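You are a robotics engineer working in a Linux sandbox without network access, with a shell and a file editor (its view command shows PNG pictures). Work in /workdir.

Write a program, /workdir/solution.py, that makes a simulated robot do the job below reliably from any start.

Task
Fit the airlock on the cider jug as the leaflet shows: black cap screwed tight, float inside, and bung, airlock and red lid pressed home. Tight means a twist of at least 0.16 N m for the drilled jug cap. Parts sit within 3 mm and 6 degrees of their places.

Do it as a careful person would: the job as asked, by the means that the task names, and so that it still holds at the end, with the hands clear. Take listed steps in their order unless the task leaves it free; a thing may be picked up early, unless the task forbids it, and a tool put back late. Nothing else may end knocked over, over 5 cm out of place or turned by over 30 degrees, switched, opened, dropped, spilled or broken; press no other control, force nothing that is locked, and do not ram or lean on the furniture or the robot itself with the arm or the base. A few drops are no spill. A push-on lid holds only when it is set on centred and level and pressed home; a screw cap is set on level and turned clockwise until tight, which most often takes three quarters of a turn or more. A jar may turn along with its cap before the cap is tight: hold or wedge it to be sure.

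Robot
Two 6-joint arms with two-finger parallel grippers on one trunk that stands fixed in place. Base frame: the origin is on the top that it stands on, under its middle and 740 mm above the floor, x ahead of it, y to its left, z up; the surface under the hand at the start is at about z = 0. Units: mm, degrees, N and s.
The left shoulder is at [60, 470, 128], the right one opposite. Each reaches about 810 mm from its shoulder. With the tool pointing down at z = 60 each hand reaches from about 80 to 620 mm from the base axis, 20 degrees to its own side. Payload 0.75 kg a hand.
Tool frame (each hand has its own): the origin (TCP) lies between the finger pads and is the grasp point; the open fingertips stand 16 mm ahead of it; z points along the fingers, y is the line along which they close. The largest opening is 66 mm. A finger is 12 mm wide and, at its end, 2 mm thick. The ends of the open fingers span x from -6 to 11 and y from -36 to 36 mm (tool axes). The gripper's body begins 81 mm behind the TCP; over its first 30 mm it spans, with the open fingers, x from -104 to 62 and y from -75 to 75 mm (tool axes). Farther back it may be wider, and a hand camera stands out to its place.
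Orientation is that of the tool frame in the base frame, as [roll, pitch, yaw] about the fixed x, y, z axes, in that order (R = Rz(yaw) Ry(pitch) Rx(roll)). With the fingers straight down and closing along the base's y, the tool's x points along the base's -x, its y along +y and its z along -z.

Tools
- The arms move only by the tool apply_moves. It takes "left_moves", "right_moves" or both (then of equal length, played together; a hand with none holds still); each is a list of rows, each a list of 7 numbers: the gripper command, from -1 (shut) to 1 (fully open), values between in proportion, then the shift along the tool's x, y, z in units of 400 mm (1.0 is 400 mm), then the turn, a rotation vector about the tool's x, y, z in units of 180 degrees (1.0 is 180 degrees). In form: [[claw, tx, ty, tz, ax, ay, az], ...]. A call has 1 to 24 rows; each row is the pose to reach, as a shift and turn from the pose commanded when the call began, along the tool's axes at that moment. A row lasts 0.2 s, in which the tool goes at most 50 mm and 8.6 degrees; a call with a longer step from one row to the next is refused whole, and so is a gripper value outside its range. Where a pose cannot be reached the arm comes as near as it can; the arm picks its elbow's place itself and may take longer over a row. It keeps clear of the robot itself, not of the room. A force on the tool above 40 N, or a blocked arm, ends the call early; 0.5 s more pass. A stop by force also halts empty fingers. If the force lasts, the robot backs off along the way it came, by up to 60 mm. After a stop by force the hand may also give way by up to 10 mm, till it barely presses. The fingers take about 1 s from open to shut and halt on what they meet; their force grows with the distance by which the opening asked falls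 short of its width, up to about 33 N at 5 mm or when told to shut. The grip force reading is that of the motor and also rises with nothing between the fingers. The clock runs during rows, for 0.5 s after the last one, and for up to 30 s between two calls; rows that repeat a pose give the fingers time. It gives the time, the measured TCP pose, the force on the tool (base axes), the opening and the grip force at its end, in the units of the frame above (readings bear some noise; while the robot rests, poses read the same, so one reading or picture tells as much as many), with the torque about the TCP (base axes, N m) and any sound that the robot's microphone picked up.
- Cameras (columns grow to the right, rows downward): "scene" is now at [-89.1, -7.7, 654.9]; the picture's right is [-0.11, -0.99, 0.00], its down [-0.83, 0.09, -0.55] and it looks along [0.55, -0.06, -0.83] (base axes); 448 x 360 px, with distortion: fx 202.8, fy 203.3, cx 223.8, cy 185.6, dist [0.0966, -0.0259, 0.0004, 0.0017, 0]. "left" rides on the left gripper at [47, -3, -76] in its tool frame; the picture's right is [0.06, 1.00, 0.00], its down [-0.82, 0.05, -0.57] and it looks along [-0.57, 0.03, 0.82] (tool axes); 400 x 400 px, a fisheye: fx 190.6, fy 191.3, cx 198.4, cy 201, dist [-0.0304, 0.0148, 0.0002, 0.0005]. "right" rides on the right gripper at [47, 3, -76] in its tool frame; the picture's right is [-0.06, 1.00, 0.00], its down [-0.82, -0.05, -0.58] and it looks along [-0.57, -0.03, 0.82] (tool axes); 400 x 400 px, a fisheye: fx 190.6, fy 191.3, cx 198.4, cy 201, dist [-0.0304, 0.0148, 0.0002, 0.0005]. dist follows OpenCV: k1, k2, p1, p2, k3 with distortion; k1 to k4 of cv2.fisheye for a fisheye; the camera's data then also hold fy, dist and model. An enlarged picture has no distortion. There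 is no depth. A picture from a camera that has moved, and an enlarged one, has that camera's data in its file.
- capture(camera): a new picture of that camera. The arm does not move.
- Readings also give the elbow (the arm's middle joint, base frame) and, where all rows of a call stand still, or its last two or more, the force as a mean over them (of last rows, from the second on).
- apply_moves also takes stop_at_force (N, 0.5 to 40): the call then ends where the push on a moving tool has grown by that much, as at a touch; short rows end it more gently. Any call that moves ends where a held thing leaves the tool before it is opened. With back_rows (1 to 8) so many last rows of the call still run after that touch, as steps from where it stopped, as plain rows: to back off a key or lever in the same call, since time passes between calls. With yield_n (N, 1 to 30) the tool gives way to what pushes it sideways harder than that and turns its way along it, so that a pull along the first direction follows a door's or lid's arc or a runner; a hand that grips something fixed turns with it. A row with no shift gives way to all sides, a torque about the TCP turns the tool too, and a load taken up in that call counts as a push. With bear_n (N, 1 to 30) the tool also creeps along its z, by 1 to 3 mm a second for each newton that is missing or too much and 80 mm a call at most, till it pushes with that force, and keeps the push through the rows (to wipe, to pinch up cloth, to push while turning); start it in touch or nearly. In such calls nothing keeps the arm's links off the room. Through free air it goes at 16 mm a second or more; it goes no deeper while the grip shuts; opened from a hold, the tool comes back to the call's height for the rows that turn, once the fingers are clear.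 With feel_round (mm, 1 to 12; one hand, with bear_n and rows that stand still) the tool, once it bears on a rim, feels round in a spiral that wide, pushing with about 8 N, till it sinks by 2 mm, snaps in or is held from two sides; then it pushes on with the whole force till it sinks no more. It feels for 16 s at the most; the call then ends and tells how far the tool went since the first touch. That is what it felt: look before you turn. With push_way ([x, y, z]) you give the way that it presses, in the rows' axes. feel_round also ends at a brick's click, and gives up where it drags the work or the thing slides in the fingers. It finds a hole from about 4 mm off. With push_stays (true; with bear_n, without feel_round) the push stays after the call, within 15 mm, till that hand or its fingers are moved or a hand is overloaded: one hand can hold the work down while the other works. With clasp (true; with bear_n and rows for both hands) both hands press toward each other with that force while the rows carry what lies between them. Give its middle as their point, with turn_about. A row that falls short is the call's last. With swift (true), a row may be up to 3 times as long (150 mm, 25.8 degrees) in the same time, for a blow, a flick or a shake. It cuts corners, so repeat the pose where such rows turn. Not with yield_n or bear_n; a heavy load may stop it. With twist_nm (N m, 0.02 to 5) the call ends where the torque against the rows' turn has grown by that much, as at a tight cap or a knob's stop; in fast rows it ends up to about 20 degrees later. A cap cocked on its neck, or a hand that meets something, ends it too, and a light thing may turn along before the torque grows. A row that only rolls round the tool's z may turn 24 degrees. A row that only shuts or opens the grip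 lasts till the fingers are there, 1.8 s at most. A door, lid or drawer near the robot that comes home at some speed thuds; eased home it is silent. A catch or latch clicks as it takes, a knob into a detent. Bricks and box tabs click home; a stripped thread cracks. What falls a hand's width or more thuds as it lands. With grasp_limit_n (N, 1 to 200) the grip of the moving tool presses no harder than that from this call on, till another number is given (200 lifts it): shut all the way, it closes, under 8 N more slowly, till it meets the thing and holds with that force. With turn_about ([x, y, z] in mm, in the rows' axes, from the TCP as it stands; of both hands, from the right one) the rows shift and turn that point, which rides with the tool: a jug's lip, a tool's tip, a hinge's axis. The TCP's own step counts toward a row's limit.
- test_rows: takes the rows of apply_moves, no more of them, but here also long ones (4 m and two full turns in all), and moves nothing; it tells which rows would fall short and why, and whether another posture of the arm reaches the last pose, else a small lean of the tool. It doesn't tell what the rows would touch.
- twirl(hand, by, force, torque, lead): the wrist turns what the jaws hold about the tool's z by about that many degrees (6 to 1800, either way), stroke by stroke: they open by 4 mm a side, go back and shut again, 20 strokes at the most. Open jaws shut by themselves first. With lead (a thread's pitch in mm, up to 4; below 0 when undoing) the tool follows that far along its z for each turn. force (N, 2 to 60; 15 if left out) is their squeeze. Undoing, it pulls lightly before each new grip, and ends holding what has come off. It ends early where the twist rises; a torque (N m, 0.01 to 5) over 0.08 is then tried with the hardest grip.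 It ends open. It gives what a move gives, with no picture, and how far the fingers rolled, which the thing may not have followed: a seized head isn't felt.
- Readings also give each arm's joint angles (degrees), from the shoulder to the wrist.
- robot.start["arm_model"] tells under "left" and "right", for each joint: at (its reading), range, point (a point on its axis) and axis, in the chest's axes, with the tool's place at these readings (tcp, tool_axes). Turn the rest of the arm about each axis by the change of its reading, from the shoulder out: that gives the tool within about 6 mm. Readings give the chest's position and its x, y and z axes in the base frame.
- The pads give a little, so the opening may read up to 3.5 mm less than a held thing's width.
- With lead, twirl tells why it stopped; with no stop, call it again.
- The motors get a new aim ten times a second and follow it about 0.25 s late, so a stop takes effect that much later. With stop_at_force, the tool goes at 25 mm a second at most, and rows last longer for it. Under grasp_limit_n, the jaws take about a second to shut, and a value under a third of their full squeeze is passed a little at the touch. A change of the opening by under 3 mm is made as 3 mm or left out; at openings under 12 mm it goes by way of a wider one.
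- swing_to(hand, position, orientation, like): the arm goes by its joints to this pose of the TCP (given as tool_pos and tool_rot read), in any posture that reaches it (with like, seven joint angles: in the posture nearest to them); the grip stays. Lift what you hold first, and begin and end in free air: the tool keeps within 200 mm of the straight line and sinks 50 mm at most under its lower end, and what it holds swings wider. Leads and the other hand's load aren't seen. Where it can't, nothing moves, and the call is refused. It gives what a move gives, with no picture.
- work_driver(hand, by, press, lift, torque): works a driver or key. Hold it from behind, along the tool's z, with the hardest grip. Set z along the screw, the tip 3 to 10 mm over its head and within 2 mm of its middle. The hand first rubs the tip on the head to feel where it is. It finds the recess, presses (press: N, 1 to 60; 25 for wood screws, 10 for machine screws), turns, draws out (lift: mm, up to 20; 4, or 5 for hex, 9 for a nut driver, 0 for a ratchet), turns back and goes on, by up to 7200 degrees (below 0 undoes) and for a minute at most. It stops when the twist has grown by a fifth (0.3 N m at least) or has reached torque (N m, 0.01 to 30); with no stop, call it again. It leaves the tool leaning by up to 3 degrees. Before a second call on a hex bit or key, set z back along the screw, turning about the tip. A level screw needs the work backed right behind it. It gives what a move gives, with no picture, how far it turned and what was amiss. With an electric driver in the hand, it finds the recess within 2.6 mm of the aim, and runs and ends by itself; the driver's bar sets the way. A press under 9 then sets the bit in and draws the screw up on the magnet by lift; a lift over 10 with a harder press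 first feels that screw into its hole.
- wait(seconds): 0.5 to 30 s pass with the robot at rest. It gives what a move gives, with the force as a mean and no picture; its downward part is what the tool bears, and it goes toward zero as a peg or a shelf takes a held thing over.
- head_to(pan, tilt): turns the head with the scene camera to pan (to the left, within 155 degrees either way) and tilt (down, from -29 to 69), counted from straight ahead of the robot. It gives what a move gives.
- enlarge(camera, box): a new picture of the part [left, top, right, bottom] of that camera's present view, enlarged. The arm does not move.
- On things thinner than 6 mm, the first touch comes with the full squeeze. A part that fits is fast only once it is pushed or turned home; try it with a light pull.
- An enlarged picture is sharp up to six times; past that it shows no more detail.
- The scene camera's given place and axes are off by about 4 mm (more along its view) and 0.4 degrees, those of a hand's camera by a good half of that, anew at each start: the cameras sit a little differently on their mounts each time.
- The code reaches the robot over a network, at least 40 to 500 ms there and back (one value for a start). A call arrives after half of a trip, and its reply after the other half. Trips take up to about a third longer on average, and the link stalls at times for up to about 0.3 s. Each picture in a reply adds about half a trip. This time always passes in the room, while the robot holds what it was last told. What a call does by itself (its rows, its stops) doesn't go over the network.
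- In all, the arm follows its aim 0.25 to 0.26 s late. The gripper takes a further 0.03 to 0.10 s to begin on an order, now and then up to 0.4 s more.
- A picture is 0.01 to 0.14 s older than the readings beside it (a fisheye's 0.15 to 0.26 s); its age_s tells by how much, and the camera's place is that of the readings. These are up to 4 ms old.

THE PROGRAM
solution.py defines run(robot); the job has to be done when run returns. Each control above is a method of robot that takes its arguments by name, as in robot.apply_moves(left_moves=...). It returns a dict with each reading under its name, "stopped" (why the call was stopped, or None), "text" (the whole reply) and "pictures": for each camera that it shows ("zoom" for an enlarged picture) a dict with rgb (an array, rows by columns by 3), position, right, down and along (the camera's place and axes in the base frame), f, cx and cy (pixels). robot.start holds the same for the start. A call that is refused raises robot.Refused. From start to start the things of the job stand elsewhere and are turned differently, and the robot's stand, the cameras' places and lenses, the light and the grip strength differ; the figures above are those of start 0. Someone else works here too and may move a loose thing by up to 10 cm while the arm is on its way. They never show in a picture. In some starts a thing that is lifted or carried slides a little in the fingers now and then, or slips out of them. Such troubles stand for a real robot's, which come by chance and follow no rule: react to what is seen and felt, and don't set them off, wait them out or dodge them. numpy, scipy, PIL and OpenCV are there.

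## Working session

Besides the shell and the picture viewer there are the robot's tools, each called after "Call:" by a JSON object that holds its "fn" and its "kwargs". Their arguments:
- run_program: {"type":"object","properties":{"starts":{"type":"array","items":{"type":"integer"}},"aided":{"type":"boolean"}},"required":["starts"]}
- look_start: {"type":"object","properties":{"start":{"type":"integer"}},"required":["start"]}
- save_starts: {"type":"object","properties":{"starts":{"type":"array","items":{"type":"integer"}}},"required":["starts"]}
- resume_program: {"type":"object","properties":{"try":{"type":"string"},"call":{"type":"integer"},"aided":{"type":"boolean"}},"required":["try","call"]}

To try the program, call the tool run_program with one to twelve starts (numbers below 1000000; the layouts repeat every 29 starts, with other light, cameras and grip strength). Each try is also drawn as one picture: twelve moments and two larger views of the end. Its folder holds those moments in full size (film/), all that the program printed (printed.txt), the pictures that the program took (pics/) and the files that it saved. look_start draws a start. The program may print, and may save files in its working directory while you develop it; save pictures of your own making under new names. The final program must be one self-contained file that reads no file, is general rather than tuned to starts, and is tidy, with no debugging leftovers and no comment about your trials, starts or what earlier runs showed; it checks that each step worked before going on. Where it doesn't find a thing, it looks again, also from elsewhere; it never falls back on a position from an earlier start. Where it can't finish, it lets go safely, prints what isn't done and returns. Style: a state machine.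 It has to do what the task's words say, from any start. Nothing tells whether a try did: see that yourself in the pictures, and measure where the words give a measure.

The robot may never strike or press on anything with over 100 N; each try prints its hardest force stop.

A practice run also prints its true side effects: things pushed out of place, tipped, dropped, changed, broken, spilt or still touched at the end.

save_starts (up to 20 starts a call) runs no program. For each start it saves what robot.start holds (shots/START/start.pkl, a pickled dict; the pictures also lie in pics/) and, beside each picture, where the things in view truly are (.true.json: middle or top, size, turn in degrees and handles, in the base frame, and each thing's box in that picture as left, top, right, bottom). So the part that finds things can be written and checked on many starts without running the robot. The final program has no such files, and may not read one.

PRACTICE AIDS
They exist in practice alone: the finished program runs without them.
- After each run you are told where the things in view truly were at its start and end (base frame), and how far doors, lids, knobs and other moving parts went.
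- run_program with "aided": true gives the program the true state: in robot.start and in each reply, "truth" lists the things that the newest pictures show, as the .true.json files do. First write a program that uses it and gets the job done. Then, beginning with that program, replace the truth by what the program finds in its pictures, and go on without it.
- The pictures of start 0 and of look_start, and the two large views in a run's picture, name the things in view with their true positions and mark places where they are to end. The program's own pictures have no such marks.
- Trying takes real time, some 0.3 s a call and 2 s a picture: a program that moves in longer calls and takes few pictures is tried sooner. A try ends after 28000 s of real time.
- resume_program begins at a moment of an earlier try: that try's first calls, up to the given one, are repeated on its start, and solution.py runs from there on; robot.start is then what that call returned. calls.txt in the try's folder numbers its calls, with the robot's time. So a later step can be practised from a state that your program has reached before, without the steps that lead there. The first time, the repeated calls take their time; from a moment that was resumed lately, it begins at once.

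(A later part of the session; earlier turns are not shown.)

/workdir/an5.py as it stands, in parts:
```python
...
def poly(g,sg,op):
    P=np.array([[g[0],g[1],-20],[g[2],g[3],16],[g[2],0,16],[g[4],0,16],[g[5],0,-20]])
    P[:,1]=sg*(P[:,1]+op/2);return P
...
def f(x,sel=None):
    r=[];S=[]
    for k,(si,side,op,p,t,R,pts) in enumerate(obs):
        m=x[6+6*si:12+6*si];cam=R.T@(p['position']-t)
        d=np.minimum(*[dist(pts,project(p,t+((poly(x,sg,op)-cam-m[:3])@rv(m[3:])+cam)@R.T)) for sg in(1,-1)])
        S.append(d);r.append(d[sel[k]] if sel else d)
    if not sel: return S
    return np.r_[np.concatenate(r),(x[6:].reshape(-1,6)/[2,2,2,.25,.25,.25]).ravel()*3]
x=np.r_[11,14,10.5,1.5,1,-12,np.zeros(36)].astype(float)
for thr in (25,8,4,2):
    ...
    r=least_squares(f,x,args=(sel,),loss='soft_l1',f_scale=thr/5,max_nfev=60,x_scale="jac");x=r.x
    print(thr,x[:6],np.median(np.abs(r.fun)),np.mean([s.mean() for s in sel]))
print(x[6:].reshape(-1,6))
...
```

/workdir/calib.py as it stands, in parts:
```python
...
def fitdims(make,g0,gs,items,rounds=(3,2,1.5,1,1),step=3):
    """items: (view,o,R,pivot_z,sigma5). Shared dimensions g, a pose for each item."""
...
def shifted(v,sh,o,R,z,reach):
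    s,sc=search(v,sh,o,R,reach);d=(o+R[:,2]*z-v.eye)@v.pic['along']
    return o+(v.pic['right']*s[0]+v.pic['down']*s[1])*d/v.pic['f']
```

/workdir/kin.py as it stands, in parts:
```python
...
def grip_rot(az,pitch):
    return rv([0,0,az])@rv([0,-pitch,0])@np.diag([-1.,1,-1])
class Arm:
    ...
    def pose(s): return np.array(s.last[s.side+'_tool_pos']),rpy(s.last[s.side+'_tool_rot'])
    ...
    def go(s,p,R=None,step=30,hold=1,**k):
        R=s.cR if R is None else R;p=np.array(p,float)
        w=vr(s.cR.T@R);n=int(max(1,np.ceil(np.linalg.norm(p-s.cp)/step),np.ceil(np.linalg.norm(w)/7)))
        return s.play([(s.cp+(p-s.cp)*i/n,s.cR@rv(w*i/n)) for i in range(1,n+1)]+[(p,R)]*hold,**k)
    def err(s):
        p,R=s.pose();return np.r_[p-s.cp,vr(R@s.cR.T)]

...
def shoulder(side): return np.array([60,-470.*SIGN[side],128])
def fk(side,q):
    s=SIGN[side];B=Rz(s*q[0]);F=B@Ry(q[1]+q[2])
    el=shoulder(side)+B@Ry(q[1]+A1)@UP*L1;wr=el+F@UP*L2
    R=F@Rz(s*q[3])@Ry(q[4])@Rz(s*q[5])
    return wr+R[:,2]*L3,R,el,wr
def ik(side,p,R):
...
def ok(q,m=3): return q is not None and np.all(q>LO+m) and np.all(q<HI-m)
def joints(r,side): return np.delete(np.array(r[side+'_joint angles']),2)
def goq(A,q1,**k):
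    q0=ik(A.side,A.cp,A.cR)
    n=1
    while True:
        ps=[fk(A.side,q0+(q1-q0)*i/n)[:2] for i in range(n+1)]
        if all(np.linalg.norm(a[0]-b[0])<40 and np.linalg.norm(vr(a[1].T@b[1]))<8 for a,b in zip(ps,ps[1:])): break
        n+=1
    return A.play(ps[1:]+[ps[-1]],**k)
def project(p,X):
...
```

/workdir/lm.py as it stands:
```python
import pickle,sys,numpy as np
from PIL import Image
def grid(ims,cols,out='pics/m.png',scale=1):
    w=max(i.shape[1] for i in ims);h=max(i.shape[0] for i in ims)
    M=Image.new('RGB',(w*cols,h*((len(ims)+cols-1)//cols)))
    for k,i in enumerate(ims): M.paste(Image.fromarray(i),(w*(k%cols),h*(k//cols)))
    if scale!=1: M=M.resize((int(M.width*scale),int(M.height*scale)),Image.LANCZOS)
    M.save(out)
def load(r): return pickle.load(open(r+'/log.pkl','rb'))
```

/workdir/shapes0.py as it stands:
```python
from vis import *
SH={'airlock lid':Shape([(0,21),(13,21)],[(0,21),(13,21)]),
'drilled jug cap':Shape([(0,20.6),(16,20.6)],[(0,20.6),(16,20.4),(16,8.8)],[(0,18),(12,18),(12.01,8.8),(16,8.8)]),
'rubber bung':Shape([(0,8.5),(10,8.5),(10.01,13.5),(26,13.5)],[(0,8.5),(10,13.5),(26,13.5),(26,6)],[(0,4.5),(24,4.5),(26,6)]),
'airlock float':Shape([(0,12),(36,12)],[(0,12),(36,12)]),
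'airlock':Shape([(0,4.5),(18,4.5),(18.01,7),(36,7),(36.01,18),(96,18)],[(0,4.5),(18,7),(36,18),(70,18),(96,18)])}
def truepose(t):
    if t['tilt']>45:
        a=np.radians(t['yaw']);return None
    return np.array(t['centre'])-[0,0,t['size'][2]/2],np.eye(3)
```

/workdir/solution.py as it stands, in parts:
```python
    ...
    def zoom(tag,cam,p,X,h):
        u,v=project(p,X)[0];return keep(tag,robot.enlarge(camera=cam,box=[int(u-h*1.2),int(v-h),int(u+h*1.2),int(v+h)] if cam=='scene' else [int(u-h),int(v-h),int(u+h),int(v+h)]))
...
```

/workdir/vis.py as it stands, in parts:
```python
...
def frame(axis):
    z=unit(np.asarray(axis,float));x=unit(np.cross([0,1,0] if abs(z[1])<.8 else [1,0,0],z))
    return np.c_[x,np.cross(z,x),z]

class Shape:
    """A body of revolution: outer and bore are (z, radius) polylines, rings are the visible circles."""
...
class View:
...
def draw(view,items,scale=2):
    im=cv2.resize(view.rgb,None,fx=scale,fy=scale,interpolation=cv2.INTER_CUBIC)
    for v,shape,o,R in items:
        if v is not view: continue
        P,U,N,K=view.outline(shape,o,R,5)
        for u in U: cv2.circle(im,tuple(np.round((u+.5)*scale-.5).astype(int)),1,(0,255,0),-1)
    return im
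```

View /workdir/pics/m.png

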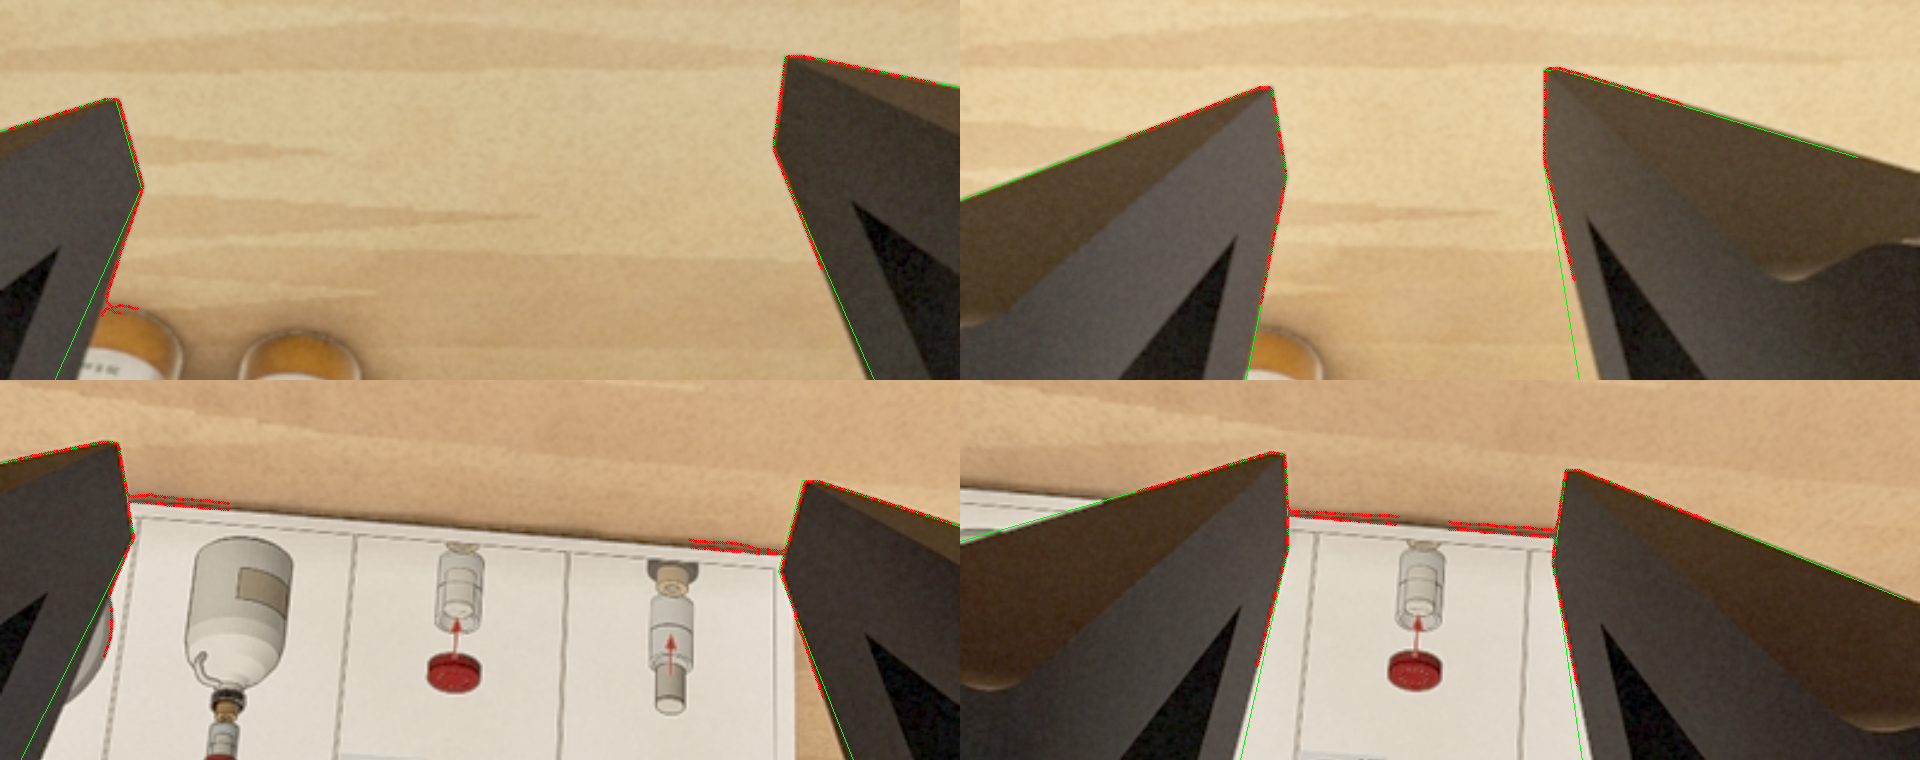

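```bash
cd /workdir; python3 - <<'E'
s=open('an5.py').read()
s=s.replace("[g[2],0,16],[g[4],0,16],[g[5],0,-20]","[g[2],g[-2],16],[g[4],g[-2],16],[g[5],g[-1],-20]").replace("x[6:].reshape","x[6:42].reshape").replace("np.zeros(36)]","np.zeros(37),2]").replace("print(thr,x[:6],","print(thr,x[:6],x[-2:],")
open('an5.py','w').write(s)
E
python3 an5.py
cat > an7.py <<'E'
from calib import *
from shapes0 import *
L=load('runs/007_start1');T={t['name']:t for t in L[0]['truth']}
import json,glob
def items_for(n,sh):
    its=[]
    def tp(t):
        if n=='airlock':
            a=rv([0,0,t['yaw']])@[-1,0,0];return np.array(t['centre'])-48*a,frame(a)
        return truepose(t)
    for l in L:
        if l['tag'] in('scene '+n,'prez '+n):
            v=View(l['pic']);o,R=tp(T[n]);z=sh.height/2
            its.append((v,shifted(v,sh,o,R,z,25),R,z,[3,3,3,.5,.5] if l['tag'][0]=='s' else [5,5,5,3,3]))
    t=[t for t in json.load(open('shots/5/pics/000_scene.true.json'))['things'] if t['name']==n][0]
    for f in sorted(glob.glob('runs/005_start5/pics/*zoom.json'))[6:]:
        p={k:np.array(v) if isinstance(v,list) else v for k,v in json.load(open(f)).items()};p['rgb']=np.array(Image.open(f[:-4]+'png').convert('RGB'))
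        if np.linalg.norm(project(p,t['centre'])[0]-[224,179])<25:
            v=View(p);o,R=tp(t);its.append((v,shifted(v,sh,o,R,sh.height/2,25),R,sh.height/2,[3,3,3,.5,.5]))
    return its
M={'airlock lid':(lambda g:Shape([(0,g[0]),(g[1],g[0])],[(0,g[0]),(g[1],g[2])]),[21,13,21],[.1,.4,.5]),
'drilled jug cap':(lambda g:Shape([(0,g[0]),(g[1],g[0])],[(0,g[0]),(g[1],g[2]),(g[1],g[3])],[(0,18),(12,18),(12.01,g[3]),(16,g[3])]),[20.6,16,20.4,8.8],[.2,.3,.5,1]),
'rubber bung':(lambda g:Shape([(0,g[0]),(g[1],g[0]),(g[1]+.01,g[2]),(g[3],g[2])],[(0,g[0]),(g[1],g[2]),(g[3],g[2]),(g[3],g[4]),(g[5],g[6])],[(0,g[6]),(g[5],g[6]),(g[3],g[4])]),[8.5,10,13.5,26,6,24,4.3],[1,2,.1,.3,1,1,1]),
'airlock float':(lambda g:Shape([(0,g[0]),(g[1],g[0])],[(0,g[0]),(g[1],g[2])]),[12,36,12],[.1,.3,.5]),
'airlock':(lambda g:Shape([(0,g[0]),(g[1],g[0]),(g[1]+.01,g[2]),(g[3],g[2]),(g[3]+.01,g[4]),(g[6],g[4])],[(0,g[0]),(g[1],g[2]),(g[3],g[4]),(g[5],g[4]),(g[6],g[4])]),[4.3,18,6.5,34,18,66,96],[1,2,1,2,.1,3,.3])}
ims=[]
for n,(mk,g0,gs) in M.items():
    print(n);g,its,X=fitdims(mk,g0,gs,items_for(n,mk(g0)),(6,5,3,2,1,1))
    if n in('airlock','rubber bung'): ims+=[draw(i[0],[i],2)[100:700,100:800] if i[0].w>400 else draw(i[0],[i],1.5) for i in its]
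grid(ims,3,scale=.8)
E
python3 an7.py | grep -v '^[6532] '
```

```text
25 [ 16.2   14.53   7.61   1.7   -1.26 -17.49] [-0.28  4.36] 0.757038845128028 0.8662127525164607
8 [ 16.08  15.88   8.26   1.51  -1.54 -15.43] [-0.02  3.93] 0.36317247276157316 0.8218983873777382
4 [ 16.08  16.49   8.53   1.49  -1.38 -14.42] [0.02 3.68] 0.29820357780304657 0.7897815763062302
2 [ 16.03  16.83   8.62   1.49  -1.37 -14.16] [0.04 3.64] 0.2761592940705543 0.7748901809290195
[[-0.3   1.84  0.71  0.36 -0.    0.32]
 [ 0.07  0.39 -4.94 -0.01  0.01  0.47]
 [ 3.03 -0.33 -1.84 -0.08  0.03  0.14]
 [-0.16  0.68  0.3   0.48  0.01  0.27]
 [ 1.49  0.65  0.29  0.51 -0.06  0.37]
 [-1.03  2.42 -1.85  0.43 -0.06  0.57]]
airlock lid
1 [20.95 12.61 21.12] 0.89
1 [20.95 12.72 21.08] 0.9
sd [0.08 0.22 0.09] 
Q [0.98 0.79 0.92]
drilled jug cap
1 [21.36 15.47 21.1   9.22] 0.95
1 [21.31 15.59 21.1   9.22] 0.92
sd [0.1  0.16 0.09 0.07] 
Q [0.96 0.93 0.87]
rubber bung
1 [ 8.76  9.91 13.47 26.    6.07 24.48  4.55] 0.88
1 [ 8.8   9.9  13.48 25.99  6.09 24.47  4.54] 0.88
sd [0.23 0.29 0.06 0.25 0.09 0.28 0.09] 
Q [0.87 0.89 0.87]
airlock float
1 [12.09 35.74 12.27] 0.97
1 [12.08 35.74 12.28] 0.97
sd [0.06 0.23 0.11] 
Q [0.99 0.93 0.99]
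airlock
1 [ 4.39 18.32  6.91 34.32 17.98 66.48 95.87] 0.82
1 [ 4.4  18.33  6.93 34.35 17.98 66.49 95.85] 0.81
sd [0.06 0.15 0.09 0.14 0.06 0.2  0.22] 
Q [0.81 0.8  0.82]
```

View /workdir/pics/m.png

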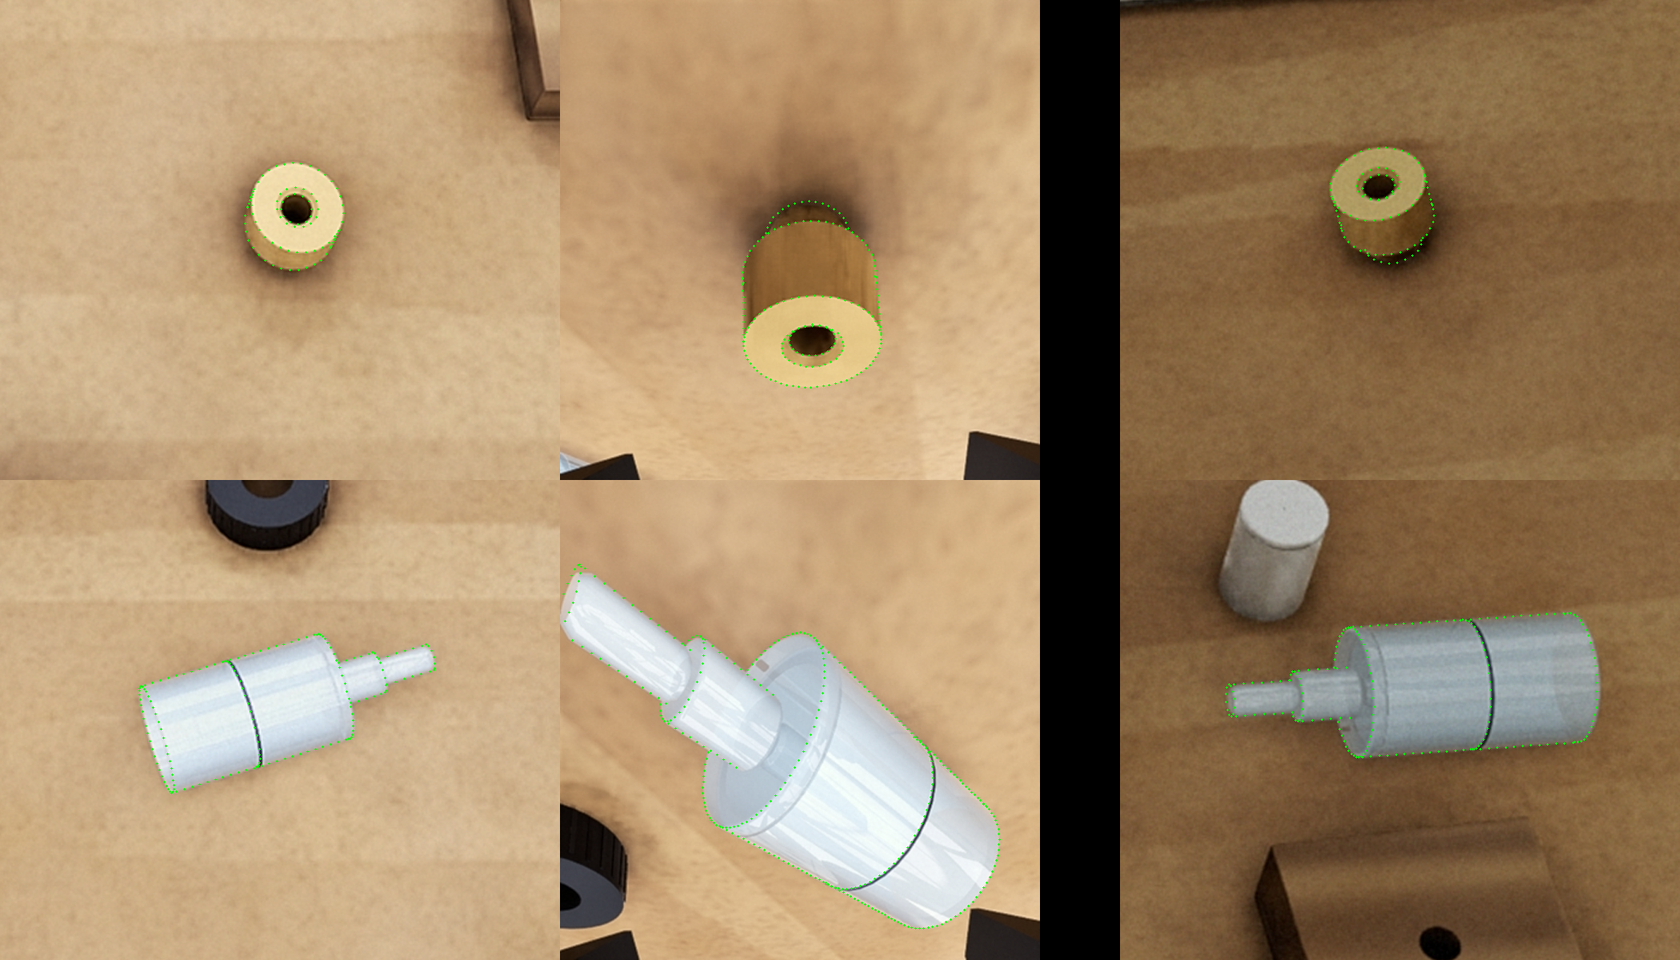

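```bash
cd /workdir
cat > solution.py <<'E'
import sys; sys.path.insert(0,'/workdir')
import numpy as np, pickle, time
from kin import *
np.set_printoptions(precision=2,suppress=True,linewidth=200)
def run(robot):
    T={t['name']:np.array(t['centre']) for t in robot.start['truth']}
    A=Arm(robot,'right');log=[]
    def rec(tag):
        log.append((tag,ik('right',A.cp,A.cR),A.pose(),{k:v for k,v in A.last.items() if k!='pictures'}))
    def swing(p,R):
        A.last=robot.swing_to(hand='right',position=[float(x) for x in p],orientation=[float(x) for x in Ro.from_matrix(R).as_euler('xyz',degrees=True)])
        A.cp,A.cR=np.array(p,float),R;print('swing',A.last['clock'],A.err(),A.last['stopped'])
    swing([300,-400,330],grip_rot(10,20));rec('swing')
    rng=np.random.default_rng(0);k=0
    while k<8:
        p=rng.uniform([150,-420,100],[480,-50,360]);d=p-shoulder('right');R=grip_rot(np.degrees(np.arctan2(d[1],d[0]))+rng.uniform(-40,40),rng.uniform(30,50))
        q=ik('right',p,R)
        if not ok(q,10) or q[4]<25 or (np.linalg.norm((p-T['cider jug'])[:2])<250): continue
        k+=1;goq(A,q);rec('go')
        for i in range(4):
            q=q+rng.choice([-1,1],6)*1.5;goq(A,q);rec('small')
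    X=T['airlock block'];d=X-shoulder('right');az=np.degrees(np.arctan2(d[1],d[0]));R=grip_rot(az,40)
    goq(A,ik('right',X+[0,20,130],R));A.claw=-1;A.go(X+[0,20,50],R);rec('pre')
    for i in range(20):
        A.go(A.cp-[0,0,2]);rec('press');print(A.pose()[0],A.err(),A.last['right_wrist_force'],A.last['right_wrist_torque'])
        if A.last['right_wrist_force'][2]>28 or A.last['stopped']: break
    A.go(X+[0,20,55],R);rec('up')
    A.go(X+[0,20,10],R,step=5,stop_at_force=8);print(A.last['text']);print(A.pose()[0])
    A.cp,A.cR=A.pose();A.go(A.cp+[0,0,30]);print('after stop',A.err())
    swing(X+[0,20,130],R)
    pickle.dump(log,open('log.pkl','wb'))
E
```

```text
(no output)
```

Call:
{"fn": "run_program", "kwargs": {"starts": [1,25], "aided": true}}

```text
start 1: the program ran to its end; ended at 87 s after 66 calls; force stops 0; side effects: none; picture: runs/009_start1/film.png
truly, at the start (base frame, mm): cider jug middle [323.0, 226.0, 116.0], turned -66.0 degrees; airlock float middle [349.0, -230.0, 18.0], turned 119.0 degrees; drilled jug cap middle [332.0, -29.0, 8.0], turned -14.0 degrees; rubber bung middle [129.0, -106.0, 13.0], turned -95.0 degrees; airlock middle [243.0, -36.0, 18.0], turned -72.0 degrees; airlock lid middle [293.0, -358.0, 7.0], turned -168.0 degrees; leaflet middle [554.0, 332.0, 133.0], turned -83.0 degrees; airlock block middle [200.0, -220.0, 13.0], turned -90.0 degrees; scrumpy bottle middle [640.0, -550.0, 125.0], turned -76.0 degrees; scrumpy bottle middle [620.0, -650.0, 125.0], turned -101.0 degrees
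truly, at the end (base frame, mm): cider jug middle [323.0, 226.0, 116.0], turned -66.0 degrees; airlock float middle [349.0, -230.0, 18.0], turned 119.0 degrees; drilled jug cap middle [332.0, -29.0, 8.0], turned -14.0 degrees; rubber bung middle [129.0, -106.0, 13.0], turned -95.0 degrees; airlock middle [243.0, -36.0, 18.0], turned -72.0 degrees; airlock lid middle [293.0, -358.0, 7.0], turned -168.0 degrees; airlock block middle [202.0, -224.0, 13.0], turned -90.0 degrees; leaflet middle [554.0, 332.0, 133.0], turned -83.0 degrees
.8  0.18 1.75 1.39] [-10.8, -6.8, 13.6] [-0.11, 0.03, -0.06]
[ 201.6 -192.8   42.8] [ 1.6   7.2  11.8   1.9  -1.12  1.18] [1.1, -2.3, 19.5] [-0.06, 0.18, -0.01]
[ 202.7 -191.5   42.6] [ 2.7   8.5  13.6   2.43 -1.19  0.28] [0.5, -6.3, 23.1] [-0.11, 0.18, 0.04]
[ 203.  -191.    42.5] [ 3.    9.   15.5   2.47 -1.53  0.52] [-1.5, -6.5, 25.2] [-0.17, 0.1, 0.12]
[ 203.7 -189.8   42.3] [ 3.7  10.2  17.3   2.9  -1.78  0.52] [-3.3, -9.1, 28.2] [-0.19, 0.14, 0.08]
STOP clock: 84.1
left_tool_pos: [284.5, 211.6, 295.1]
left_tool_rot: [179.0, -0.7, 179.9]
left_wrist_force: [-0.1, 0.8, -0.1]
left_wrist_torque: [-0.04, 0.0, 0.0]
left_opening: 65.9
left_finger_force: 0.0
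left_joint angles: [49.1, -1.1, 0.0, 78.5, -0.1, 103.8, 48.9]
left_elbow: [95.0, 429.9, 428.9]
right_tool_pos: [200.9, -198.5, 43.3]
right_tool_rot: [179.6, 40.6, -119.5]
right_wrist_force: [-0.9, 0.9, -1.6]
right_wrist_torque: [0.13, -0.06, -0.07]
right_opening: 0.0
right_finger_force: 25.9
right_joint angles: [63.6, -12.3, 0.0, 155.0, 27.2, -3.7, -24.8]
right_elbow: [58.2, -474.8, 434.1]
right joints allow a turn about the tool's z of: [210.0, -160.0]
chest position: [-0.0, -0.0, 128.0]
chest axes: [[1.0, 0.0, 0.0], [0.0, 1.0, 0.0], [0.0, 0.0, 1.0]]
head pan, tilt: [-0.3, 56.5]
stopped in row 2 (right hand): the force on the tool changed by as much as was asked; the commanded pose now lies on the row's line, as far along as the tool got
clock: 84.1
left_tool_pos: [284.5, 211.6, 295.1]
left_tool_rot: [179.0, -0.7, 179.9]
left_wrist_force: [-0.1, 0.8, -0.1]
left_wrist_torque: [-0.04, 0.0, 0.0]
left_opening: 65.9
left_finger_force: 0.0
left_joint angles: [49.1, -1.1, 0.0, 78.5, -0.1, 103.8, 48.9]
left_elbow: [95.0, 429.9, 428.9]
right_tool_pos: [200.9, -198.5, 43.3]
right_tool_rot: [179.6, 40.6, -119.5]
right_wrist_force: [-0.9, 0.9, -1.6]
right_wrist_torque: [0.13, -0.06, -0.07]
right_opening: 0.0
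right_finger_force: 25.9
right_joint angles: [63.6, -12.3, 0.0, 155.0, 27.2, -3.7, -24.8]
right_elbow: [58.2, -474.8, 434.1]
right joints allow a turn about the tool's z of: [210.0, -160.0]
chest position: [-0.0, -0.0, 128.0]
chest axes: [[1.0, 0.0, 0.0], [0.0, 1.0, 0.0], [0.0, 0.0, 1.0]]
head pan, tilt: [-0.3, 56.5]
stopped in row 2 (right hand): the force on the tool changed by as much as was asked; the commanded pose now lies on the row's line, as far along as the tool got
[ 200.9 -198.5   43.3]
after stop [ -2.    -1.9  -28.4   -0.37   0.56   0.36]
swing 86.9 [ -2.3   -5.1  -11.3   -1.57   0.88   0.05] None

start 25: the program crashed; ended at 55 s after 41 calls; force stops 0; side effects: none; picture: runs/009_start25/film.png
truly, at the start (base frame, mm): cider jug middle [246.0, 326.0, 116.0], turned 127.0 degrees; airlock float middle [47.0, -95.0, 18.0], turned 84.0 degrees; drilled jug cap middle [200.0, 142.0, 8.0], turned -102.0 degrees; rubber bung middle [321.0, 36.0, 13.0], turned 63.0 degrees; airlock middle [277.0, -355.0, 18.0], turned -80.0 degrees; airlock lid middle [114.0, -299.0, 7.0], turned -121.0 degrees; leaflet middle [557.0, 361.0, 133.0], turned -91.0 degrees; scrumpy bottle middle [590.0, -500.0, 125.0], turned -76.0 degrees; scrumpy bottle middle [570.0, -600.0, 125.0], turned -101.0 degrees
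truly, at the end (base frame, mm): cider jug middle [246.0, 326.0, 116.0], turned 127.0 degrees; airlock float middle [47.0, -95.0, 18.0], turned 84.0 degrees; drilled jug cap middle [200.0, 142.0, 8.0], turned -102.0 degrees; rubber bung middle [321.0, 36.0, 13.0], turned 63.0 degrees; airlock middle [277.0, -355.0, 18.0], turned -80.0 degrees; airlock lid middle [114.0, -299.0, 7.0], turned -121.0 degrees; airlock block middle [150.0, -170.0, 13.0], turned -90.0 degrees; leaflet middle [557.0, 361.0, 133.0], turned -91.0 degrees
swing 1.1 [ 1.5  -0.1  -3.5  -0.13  1.3  -0.17] None
Traceback (most recent call last):
  File "solution.py", line 22, in run
    X=T['airlock block'];d=X-shoulder('right');az=np.degrees(np.arctan2(d[1],d[0]));R=grip_rot(az,40)
      ~^^^^^^^^^^^^^^^^^
KeyError: 'airlock block'
```

```bash
cd /workdir; grep -v '^left\|^chest\|^head\|^right' runs/009_start1/printed.txt | cut -c1-200 | head -30; python3 -c "
from lm import *
from kin import *
np.set_printoptions(precision=2,suppress=True,linewidth=200)
L=load('runs/009_start1')
for tag,qc,(p,R),r in L:
    q=joints(r,'right');print(tag,q,'e',q-qc,p-fk('right',qc)[0],r['right_wrist_force'])
" | awk 'NR<22 || NR>41'
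```

```text
swing 1.2 [ 1.3  -0.9  -2.6  -0.28  1.07  0.07] None
[ 199.8 -200.9   58.3] [-0.2  -0.9  -2.7  -0.56  0.23  0.08] [-0.4, 2.4, 2.7] [-0.18, -0.03, 0.01]
[ 199.2 -200.6   56.3] [-0.8  -0.6  -2.7  -0.44  0.24  0.15] [0.4, 1.7, 1.7] [-0.04, -0.02, 0.09]
[ 199.3 -200.8   55.1] [-0.7  -0.8  -1.9  -0.6   0.16  0.32] [-1.7, 1.2, 2.7] [-0.16, -0.05, -0.02]
[ 198.7 -200.9   53.5] [-1.3  -0.9  -1.5  -0.56  0.22  0.58] [-1.0, 2.4, 3.0] [-0.19, -0.03, -0.01]
[ 198.7 -201.1   52.9] [-1.3  -1.1  -0.1  -0.56  0.22  0.58] [-1.7, 1.8, 2.1] [-0.19, -0.04, -0.04]
[ 198.2 -200.9   51.1] [-1.8  -0.9   0.1  -0.66  0.45  0.61] [-2.0, 1.3, 2.0] [-0.14, -0.04, -0.01]
[ 198.8 -200.8   49.5] [-1.2  -0.8   0.5  -0.66  0.45  0.71] [-1.9, 2.0, 1.9] [-0.12, -0.04, -0.05]
[ 198.8 -200.8   47.8] [-1.2  -0.8   0.8  -0.76  0.69  0.74] [-2.2, 2.1, 1.7] [-0.13, -0.04, -0.05]
[ 198.7 -201.3   46.7] [-1.3  -1.3   1.7  -0.89  0.67  0.78] [-2.5, 2.8, 1.1] [-0.14, -0.1, -0.04]
[ 198.6 -201.3   44.8] [-1.4  -1.3   1.8  -1.11  0.88  0.84] [-2.2, 2.1, 1.3] [-0.11, -0.09, -0.01]
[ 198.7 -201.6   43.5] [-1.3  -1.6   2.5  -1.13  1.06  0.97] [-2.8, -0.1, 3.3] [-0.14, -0.09, -0.03]
[ 198.9 -201.1   43.3] [-1.1  -1.1   4.3  -0.96  1.15  1.09] [-5.4, -4.1, 6.2] [-0.17, -0.07, 0.02]
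[ 199.3 -200.6   43.1] [-0.7  -0.6   6.1  -0.64  1.51  0.77] [-6.3, -5.1, 7.3] [-0.12, 0.04, -0.13]
[ 199.5 -199.7   43. ] [-0.5   0.3   8.   -0.44  1.67  0.96] [-9.6, -8.3, 10.6] [-0.12, 0.04, -0.1]
[ 200.2 -197.8   42.8] [0.2  2.2  9.8  0.18 1.75 1.39] [-10.8, -6.8, 13.6] [-0.11, 0.03, -0.06]
[ 201.6 -192.8   42.8] [ 1.6   7.2  11.8   1.9  -1.12  1.18] [1.1, -2.3, 19.5] [-0.06, 0.18, -0.01]
[ 202.7 -191.5   42.6] [ 2.7   8.5  13.6   2.43 -1.19  0.28] [0.5, -6.3, 23.1] [-0.11, 0.18, 0.04]
[ 203.  -191.    42.5] [ 3.    9.   15.5   2.47 -1.53  0.52] [-1.5, -6.5, 25.2] [-0.17, 0.1, 0.12]
[ 203.7 -189.8   42.3] [ 3.7  10.2  17.3   2.9  -1.78  0.52] [-3.3, -9.1, 28.2] [-0.19, 0.14, 0.08]
STOP clock: 84.1
stopped in row 2 (right hand): the force on the tool changed by as much as was asked; the commanded pose now lies on the row's line, as far along as the tool got
clock: 84.1
stopped in row 2 (right hand): the force on the tool changed by as much as was asked; the commanded pose now lies on the row's line, as far along as the tool got
[ 200.9 -198.5   43.3]
after stop [ -2.    -1.9  -28.4   -0.37   0.56   0.36]
swing 86.9 [ -2.3   -5.1  -11.3   -1.57   0.88   0.05] None
swing [ 18.1 -29.6 100.5  -2.7  90.5   7.4] e [-0.5   0.86 -0.35  0.23  0.68 -0.7 ] [ 1.3 -0.9 -2.6] [4.6, -0.1, 4.5]
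go [ 47.9 -10.1 138.5 -62.5  45.  104.3] e [-0.65  0.39 -0.1   0.16 -0.18 -0.38] [ 1.4  -2.62 -2.25] [1.4, -0.2, 4.3]
small [ 49.3  -8.7 139.9 -60.9  46.3 105.3] e [-0.75  0.29 -0.2   0.26 -0.38 -0.88] [ 1.95 -2.05 -0.91] [1.9, 0.9, 2.8]
small [ 51.1  -7.1 141.5 -60.   45.2 107.5] e [-0.45  0.39 -0.1  -0.34  0.02 -0.18] [ 1.77 -1.87 -0.66] [2.2, 0.5, 4.0]
small [ 52.9  -7.9 140.9 -57.9  46.6 106.3] e [-0.15  1.09  0.8   0.26 -0.08  0.12] [-3.81 -5.25 -9.57] [-1.3, -0.7, -5.2]
small [ 54.1  -7.1 141.5 -59.4  45.  107.6] e [-0.45  0.39 -0.1   0.26 -0.18 -0.08] [ 0.83 -2.51 -2.06] [2.3, 0.4, 3.8]
go [ 47.6 -21.4 123.  -29.3  62.9  64.1] e [ 0.65  0.88  1.13 -0.22 -0.13  0.92] [ -3.58   0.31 -11.6 ] [-1.5, 0.3, -5.8]
small [ 46.  -20.5 123.1 -27.6  62.2  64.4] e [ 0.55  0.28 -0.27 -0.02  0.67 -0.28] [-1.8   0.8  -0.66] [-0.1, 1.2, 3.8]
small [ 46.3 -21.5 122.8 -25.6  63.   65.2] e [-0.65  0.78  0.93  0.48 -0.03 -0.98] [ -0.96  -4.61 -10.64] [0.8, -2.0, -4.9]
small [ 46.  -20.7 123.4 -24.8  64.5  67.3] e [ 0.55  0.08  0.03 -0.22 -0.03 -0.38] [-1.27  2.07 -0.44] [0.2, 1.4, 3.0]
small [ 46.6 -21.4 124.9 -25.9  65.9  68.9] e [-0.35  0.88  0.03  0.18 -0.13 -0.28] [ 0.68 -0.61 -4.2 ] [5.3, 3.0, 2.1]
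go [  9.4 -28.9 131.1  46.9  55.8 -73.6] e [ 0.42  0.64 -0.05 -0.6   0.07  0.45] [-0.47  0.81 -4.52] [4.9, 3.5, 2.3]
small [ 10.3 -30.4 132.5  48.   54.5 -74.8] e [-0.18  0.64 -0.15 -1.    0.27  0.75] [ 0.84 -2.21 -4.44] [5.2, 1.0, 2.6]
small [ 12.2 -29.2 134.1  47.1  55.2 -76.3] e [ 0.22  0.34 -0.05 -0.4  -0.53  0.75] [ 1.37 -0.35 -2.21] [2.2, -0.4, 2.6]
small [ 11.1 -27.8 133.6  45.5  56.8 -75.3] e [ 0.62  0.24  0.95 -0.5  -0.43  0.25] [-3.9   0.78 -7.83] [-5.2, -1.4, -3.5]
small [  9.5 -28.8 132.4  47.   55.8 -74.4] e [ 0.52  0.74  1.25 -0.5   0.07 -0.35] [ -4.87   0.91 -12.82] [-0.9, 0.3, -5.6]
go [ 70.1  -2.6 123.1 -19.2  31.   31.4] e [-0.23  0.3   0.66  0.11  0.87 -0.47] [ 0.11 -7.1  -7.43] [-2.1, -7.3, -0.3]
small [ 71.5  -3.1 123.7 -17.9  31.8  30.6] e [-0.33  1.3  -0.24 -0.09  0.17  0.23] [ 2.61 -0.99 -7.57] [3.2, 7.6, -1.0]
small [ 72.9  -4.6 125.2 -19.1  33.2  29.2] e [-0.43  1.3  -0.24  0.21  0.07  0.33] [ 2.23 -0.52 -7.35] [3.3, 7.3, -0.3]
small [ 74.3  -6.2 126.9 -17.2  34.6  26.9] e [-0.53  1.2  -0.04  0.61 -0.03 -0.47] [ 1.98 -1.6  -7.45] [2.7, 6.8, -1.4]
small [ 75.9  -6.  128.6 -18.9  36.2  28.4] e [-0.43 -0.1   0.16  0.41  0.07 -0.47] [ 1.79 -2.68 -0.92] [2.1, 2.2, 3.2]
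pre [ 63.9 -16.7 153.5 -28.5   4.3  30.8] e [-0.04  0.63  0.05 -0.93 -0.12  0.86] [-0.3 -1.1 -3.5] [-0.3, 2.0, 3.1]
press [ 63.9 -16.3 153.5 -30.6   4.   32.8] e [-0.04  0.58 -0.12  1.2   0.11 -1.38] [-0.2 -0.9 -2.7] [-0.4, 2.4, 2.7]
press [ 63.9 -15.9 153.7 -34.6   3.3  36.8] e [-0.04  0.53 -0.1   2.79 -0.07 -2.98] [-0.8 -0.6 -2.7] [0.4, 1.7, 1.7]
press [ 63.9 -15.6 153.8 -37.7   3.1  39.7] e [-0.04  0.38 -0.17  7.21  0.2  -7.62] [-0.7 -0.8 -1.9] [-1.7, 1.2, 2.7]
press [ 63.8 -15.5 154.  -38.9   2.7  40.7] e [ -0.14   0.02  -0.13  16.26   0.21 -16.88] [-1.3 -0.9 -1.5] [-1.0, 2.4, 3.0]
press [ 63.8 -15.3 154.1 -40.4   2.5  42.2] e [ -0.14  -0.25  -0.2   28.42   0.31 -29.05] [-1.3 -1.1 -0.1] [-1.7, 1.8, 2.1]
press [ 63.8 -14.8 154.1 -44.5   2.1  46.3] e [ -0.14  -0.23  -0.36  41.06   0.05 -41.7 ] [-1.8 -0.9  0.1] [-2.0, 1.3, 2.0]
press [ 63.5 -14.4 154.2 -48.2   1.6  49.7] e [ -0.44  -0.31  -0.41  54.95  -0.5  -55.9 ] [-1.2 -0.8  0.5] [-1.9, 2.0, 1.9]
press [ 63.4 -14.  154.2 -52.    1.4  53.6] e [ -0.54  -0.4   -0.57  66.64  -0.93 -67.5 ] [-1.2 -0.8  0.8] [-2.2, 2.1, 1.7]
press [ 63.4 -13.8 154.2 -54.2   1.2  55.6] e [ -0.54  -0.69  -0.72  76.48  -1.5  -77.55] [-1.3 -1.3  1.7] [-2.5, 2.8, 1.1]
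press [ 63.2 -13.4 154.3 -56.    0.9  57.4] e [ -0.74  -0.79  -0.76  83.58  -2.26 -84.67] [-1.4 -1.3  1.8] [-2.2, 2.1, 1.3]
press [ 63.1 -13.1 154.3 -57.5   0.7  58.8] e [ -0.84  -0.99  -0.9   88.63  -2.97 -89.83] [-1.3 -1.6  2.5] [-2.8, -0.1, 3.3]
press [ 62.8 -12.9 154.3 -58.4   0.3  59.5] e [ -1.14  -1.3   -1.04  92.63  -3.93 -94.04] [-1.1 -1.1  4.3] [-5.4, -4.1, 6.2]
press [ 62.6 -12.8 154.3 -58.1  -0.2  59.5] e [ -1.34  -1.72  -1.17  96.69  -5.01 -97.8 ] [-0.7 -0.6  6.1] [-6.3, -5.1, 7.3]
press [ 62.3 -12.6 154.2 -55.3  -0.8  56.5] e [  -1.64   -2.04   -1.41  102.43   -6.21 -103.76] [-0.5  0.3  8. ] [-9.6, -8.3, 10.6]
press [ 61.8 -12.2 154.2 -48.4  -1.9  49.2] e [  -2.14   -2.17   -1.53  111.69   -7.92 -113.43] [0.2 2.2 9.8] [-10.8, -6.8, 13.6]
press [ 63.8 -10.9 155.1  11.6  -6.5 -10.2] e [  -0.14   -1.41   -0.75  173.61  -13.14 -174.77] [ 1.6  7.2 11.8] [1.1, -2.3, 19.5]
press [ 64.1 -10.5 155.1  15.5  -7.5 -13.1] e [   0.16   -1.55   -0.87  179.11  -14.77 -179.27] [ 2.7  8.5 13.6] [0.5, -6.3, 23.1]
press [ 64.1 -10.3 155.1  14.9  -7.9 -12.8] e [   0.16   -1.89   -0.99  179.85  -15.81 -180.33] [ 3.   9.  15.5] [-1.5, -6.5, 25.2]
press [ 64.1 -10.  155.2  13.5  -8.7 -11.4] e [   0.16   -2.15   -1.    179.6   -17.25 -180.09] [ 3.7 10.2 17.3] [-3.3, -9.1, 28.2]
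up [ 63.5 -12.5 155.   27.7  -3.1 -25.8] e [ -0.44   5.91   2.01  48.28  -8.93 -48.72] [  0.4   0.7 -24.5] [0.6, 1.7, 1.3]
```

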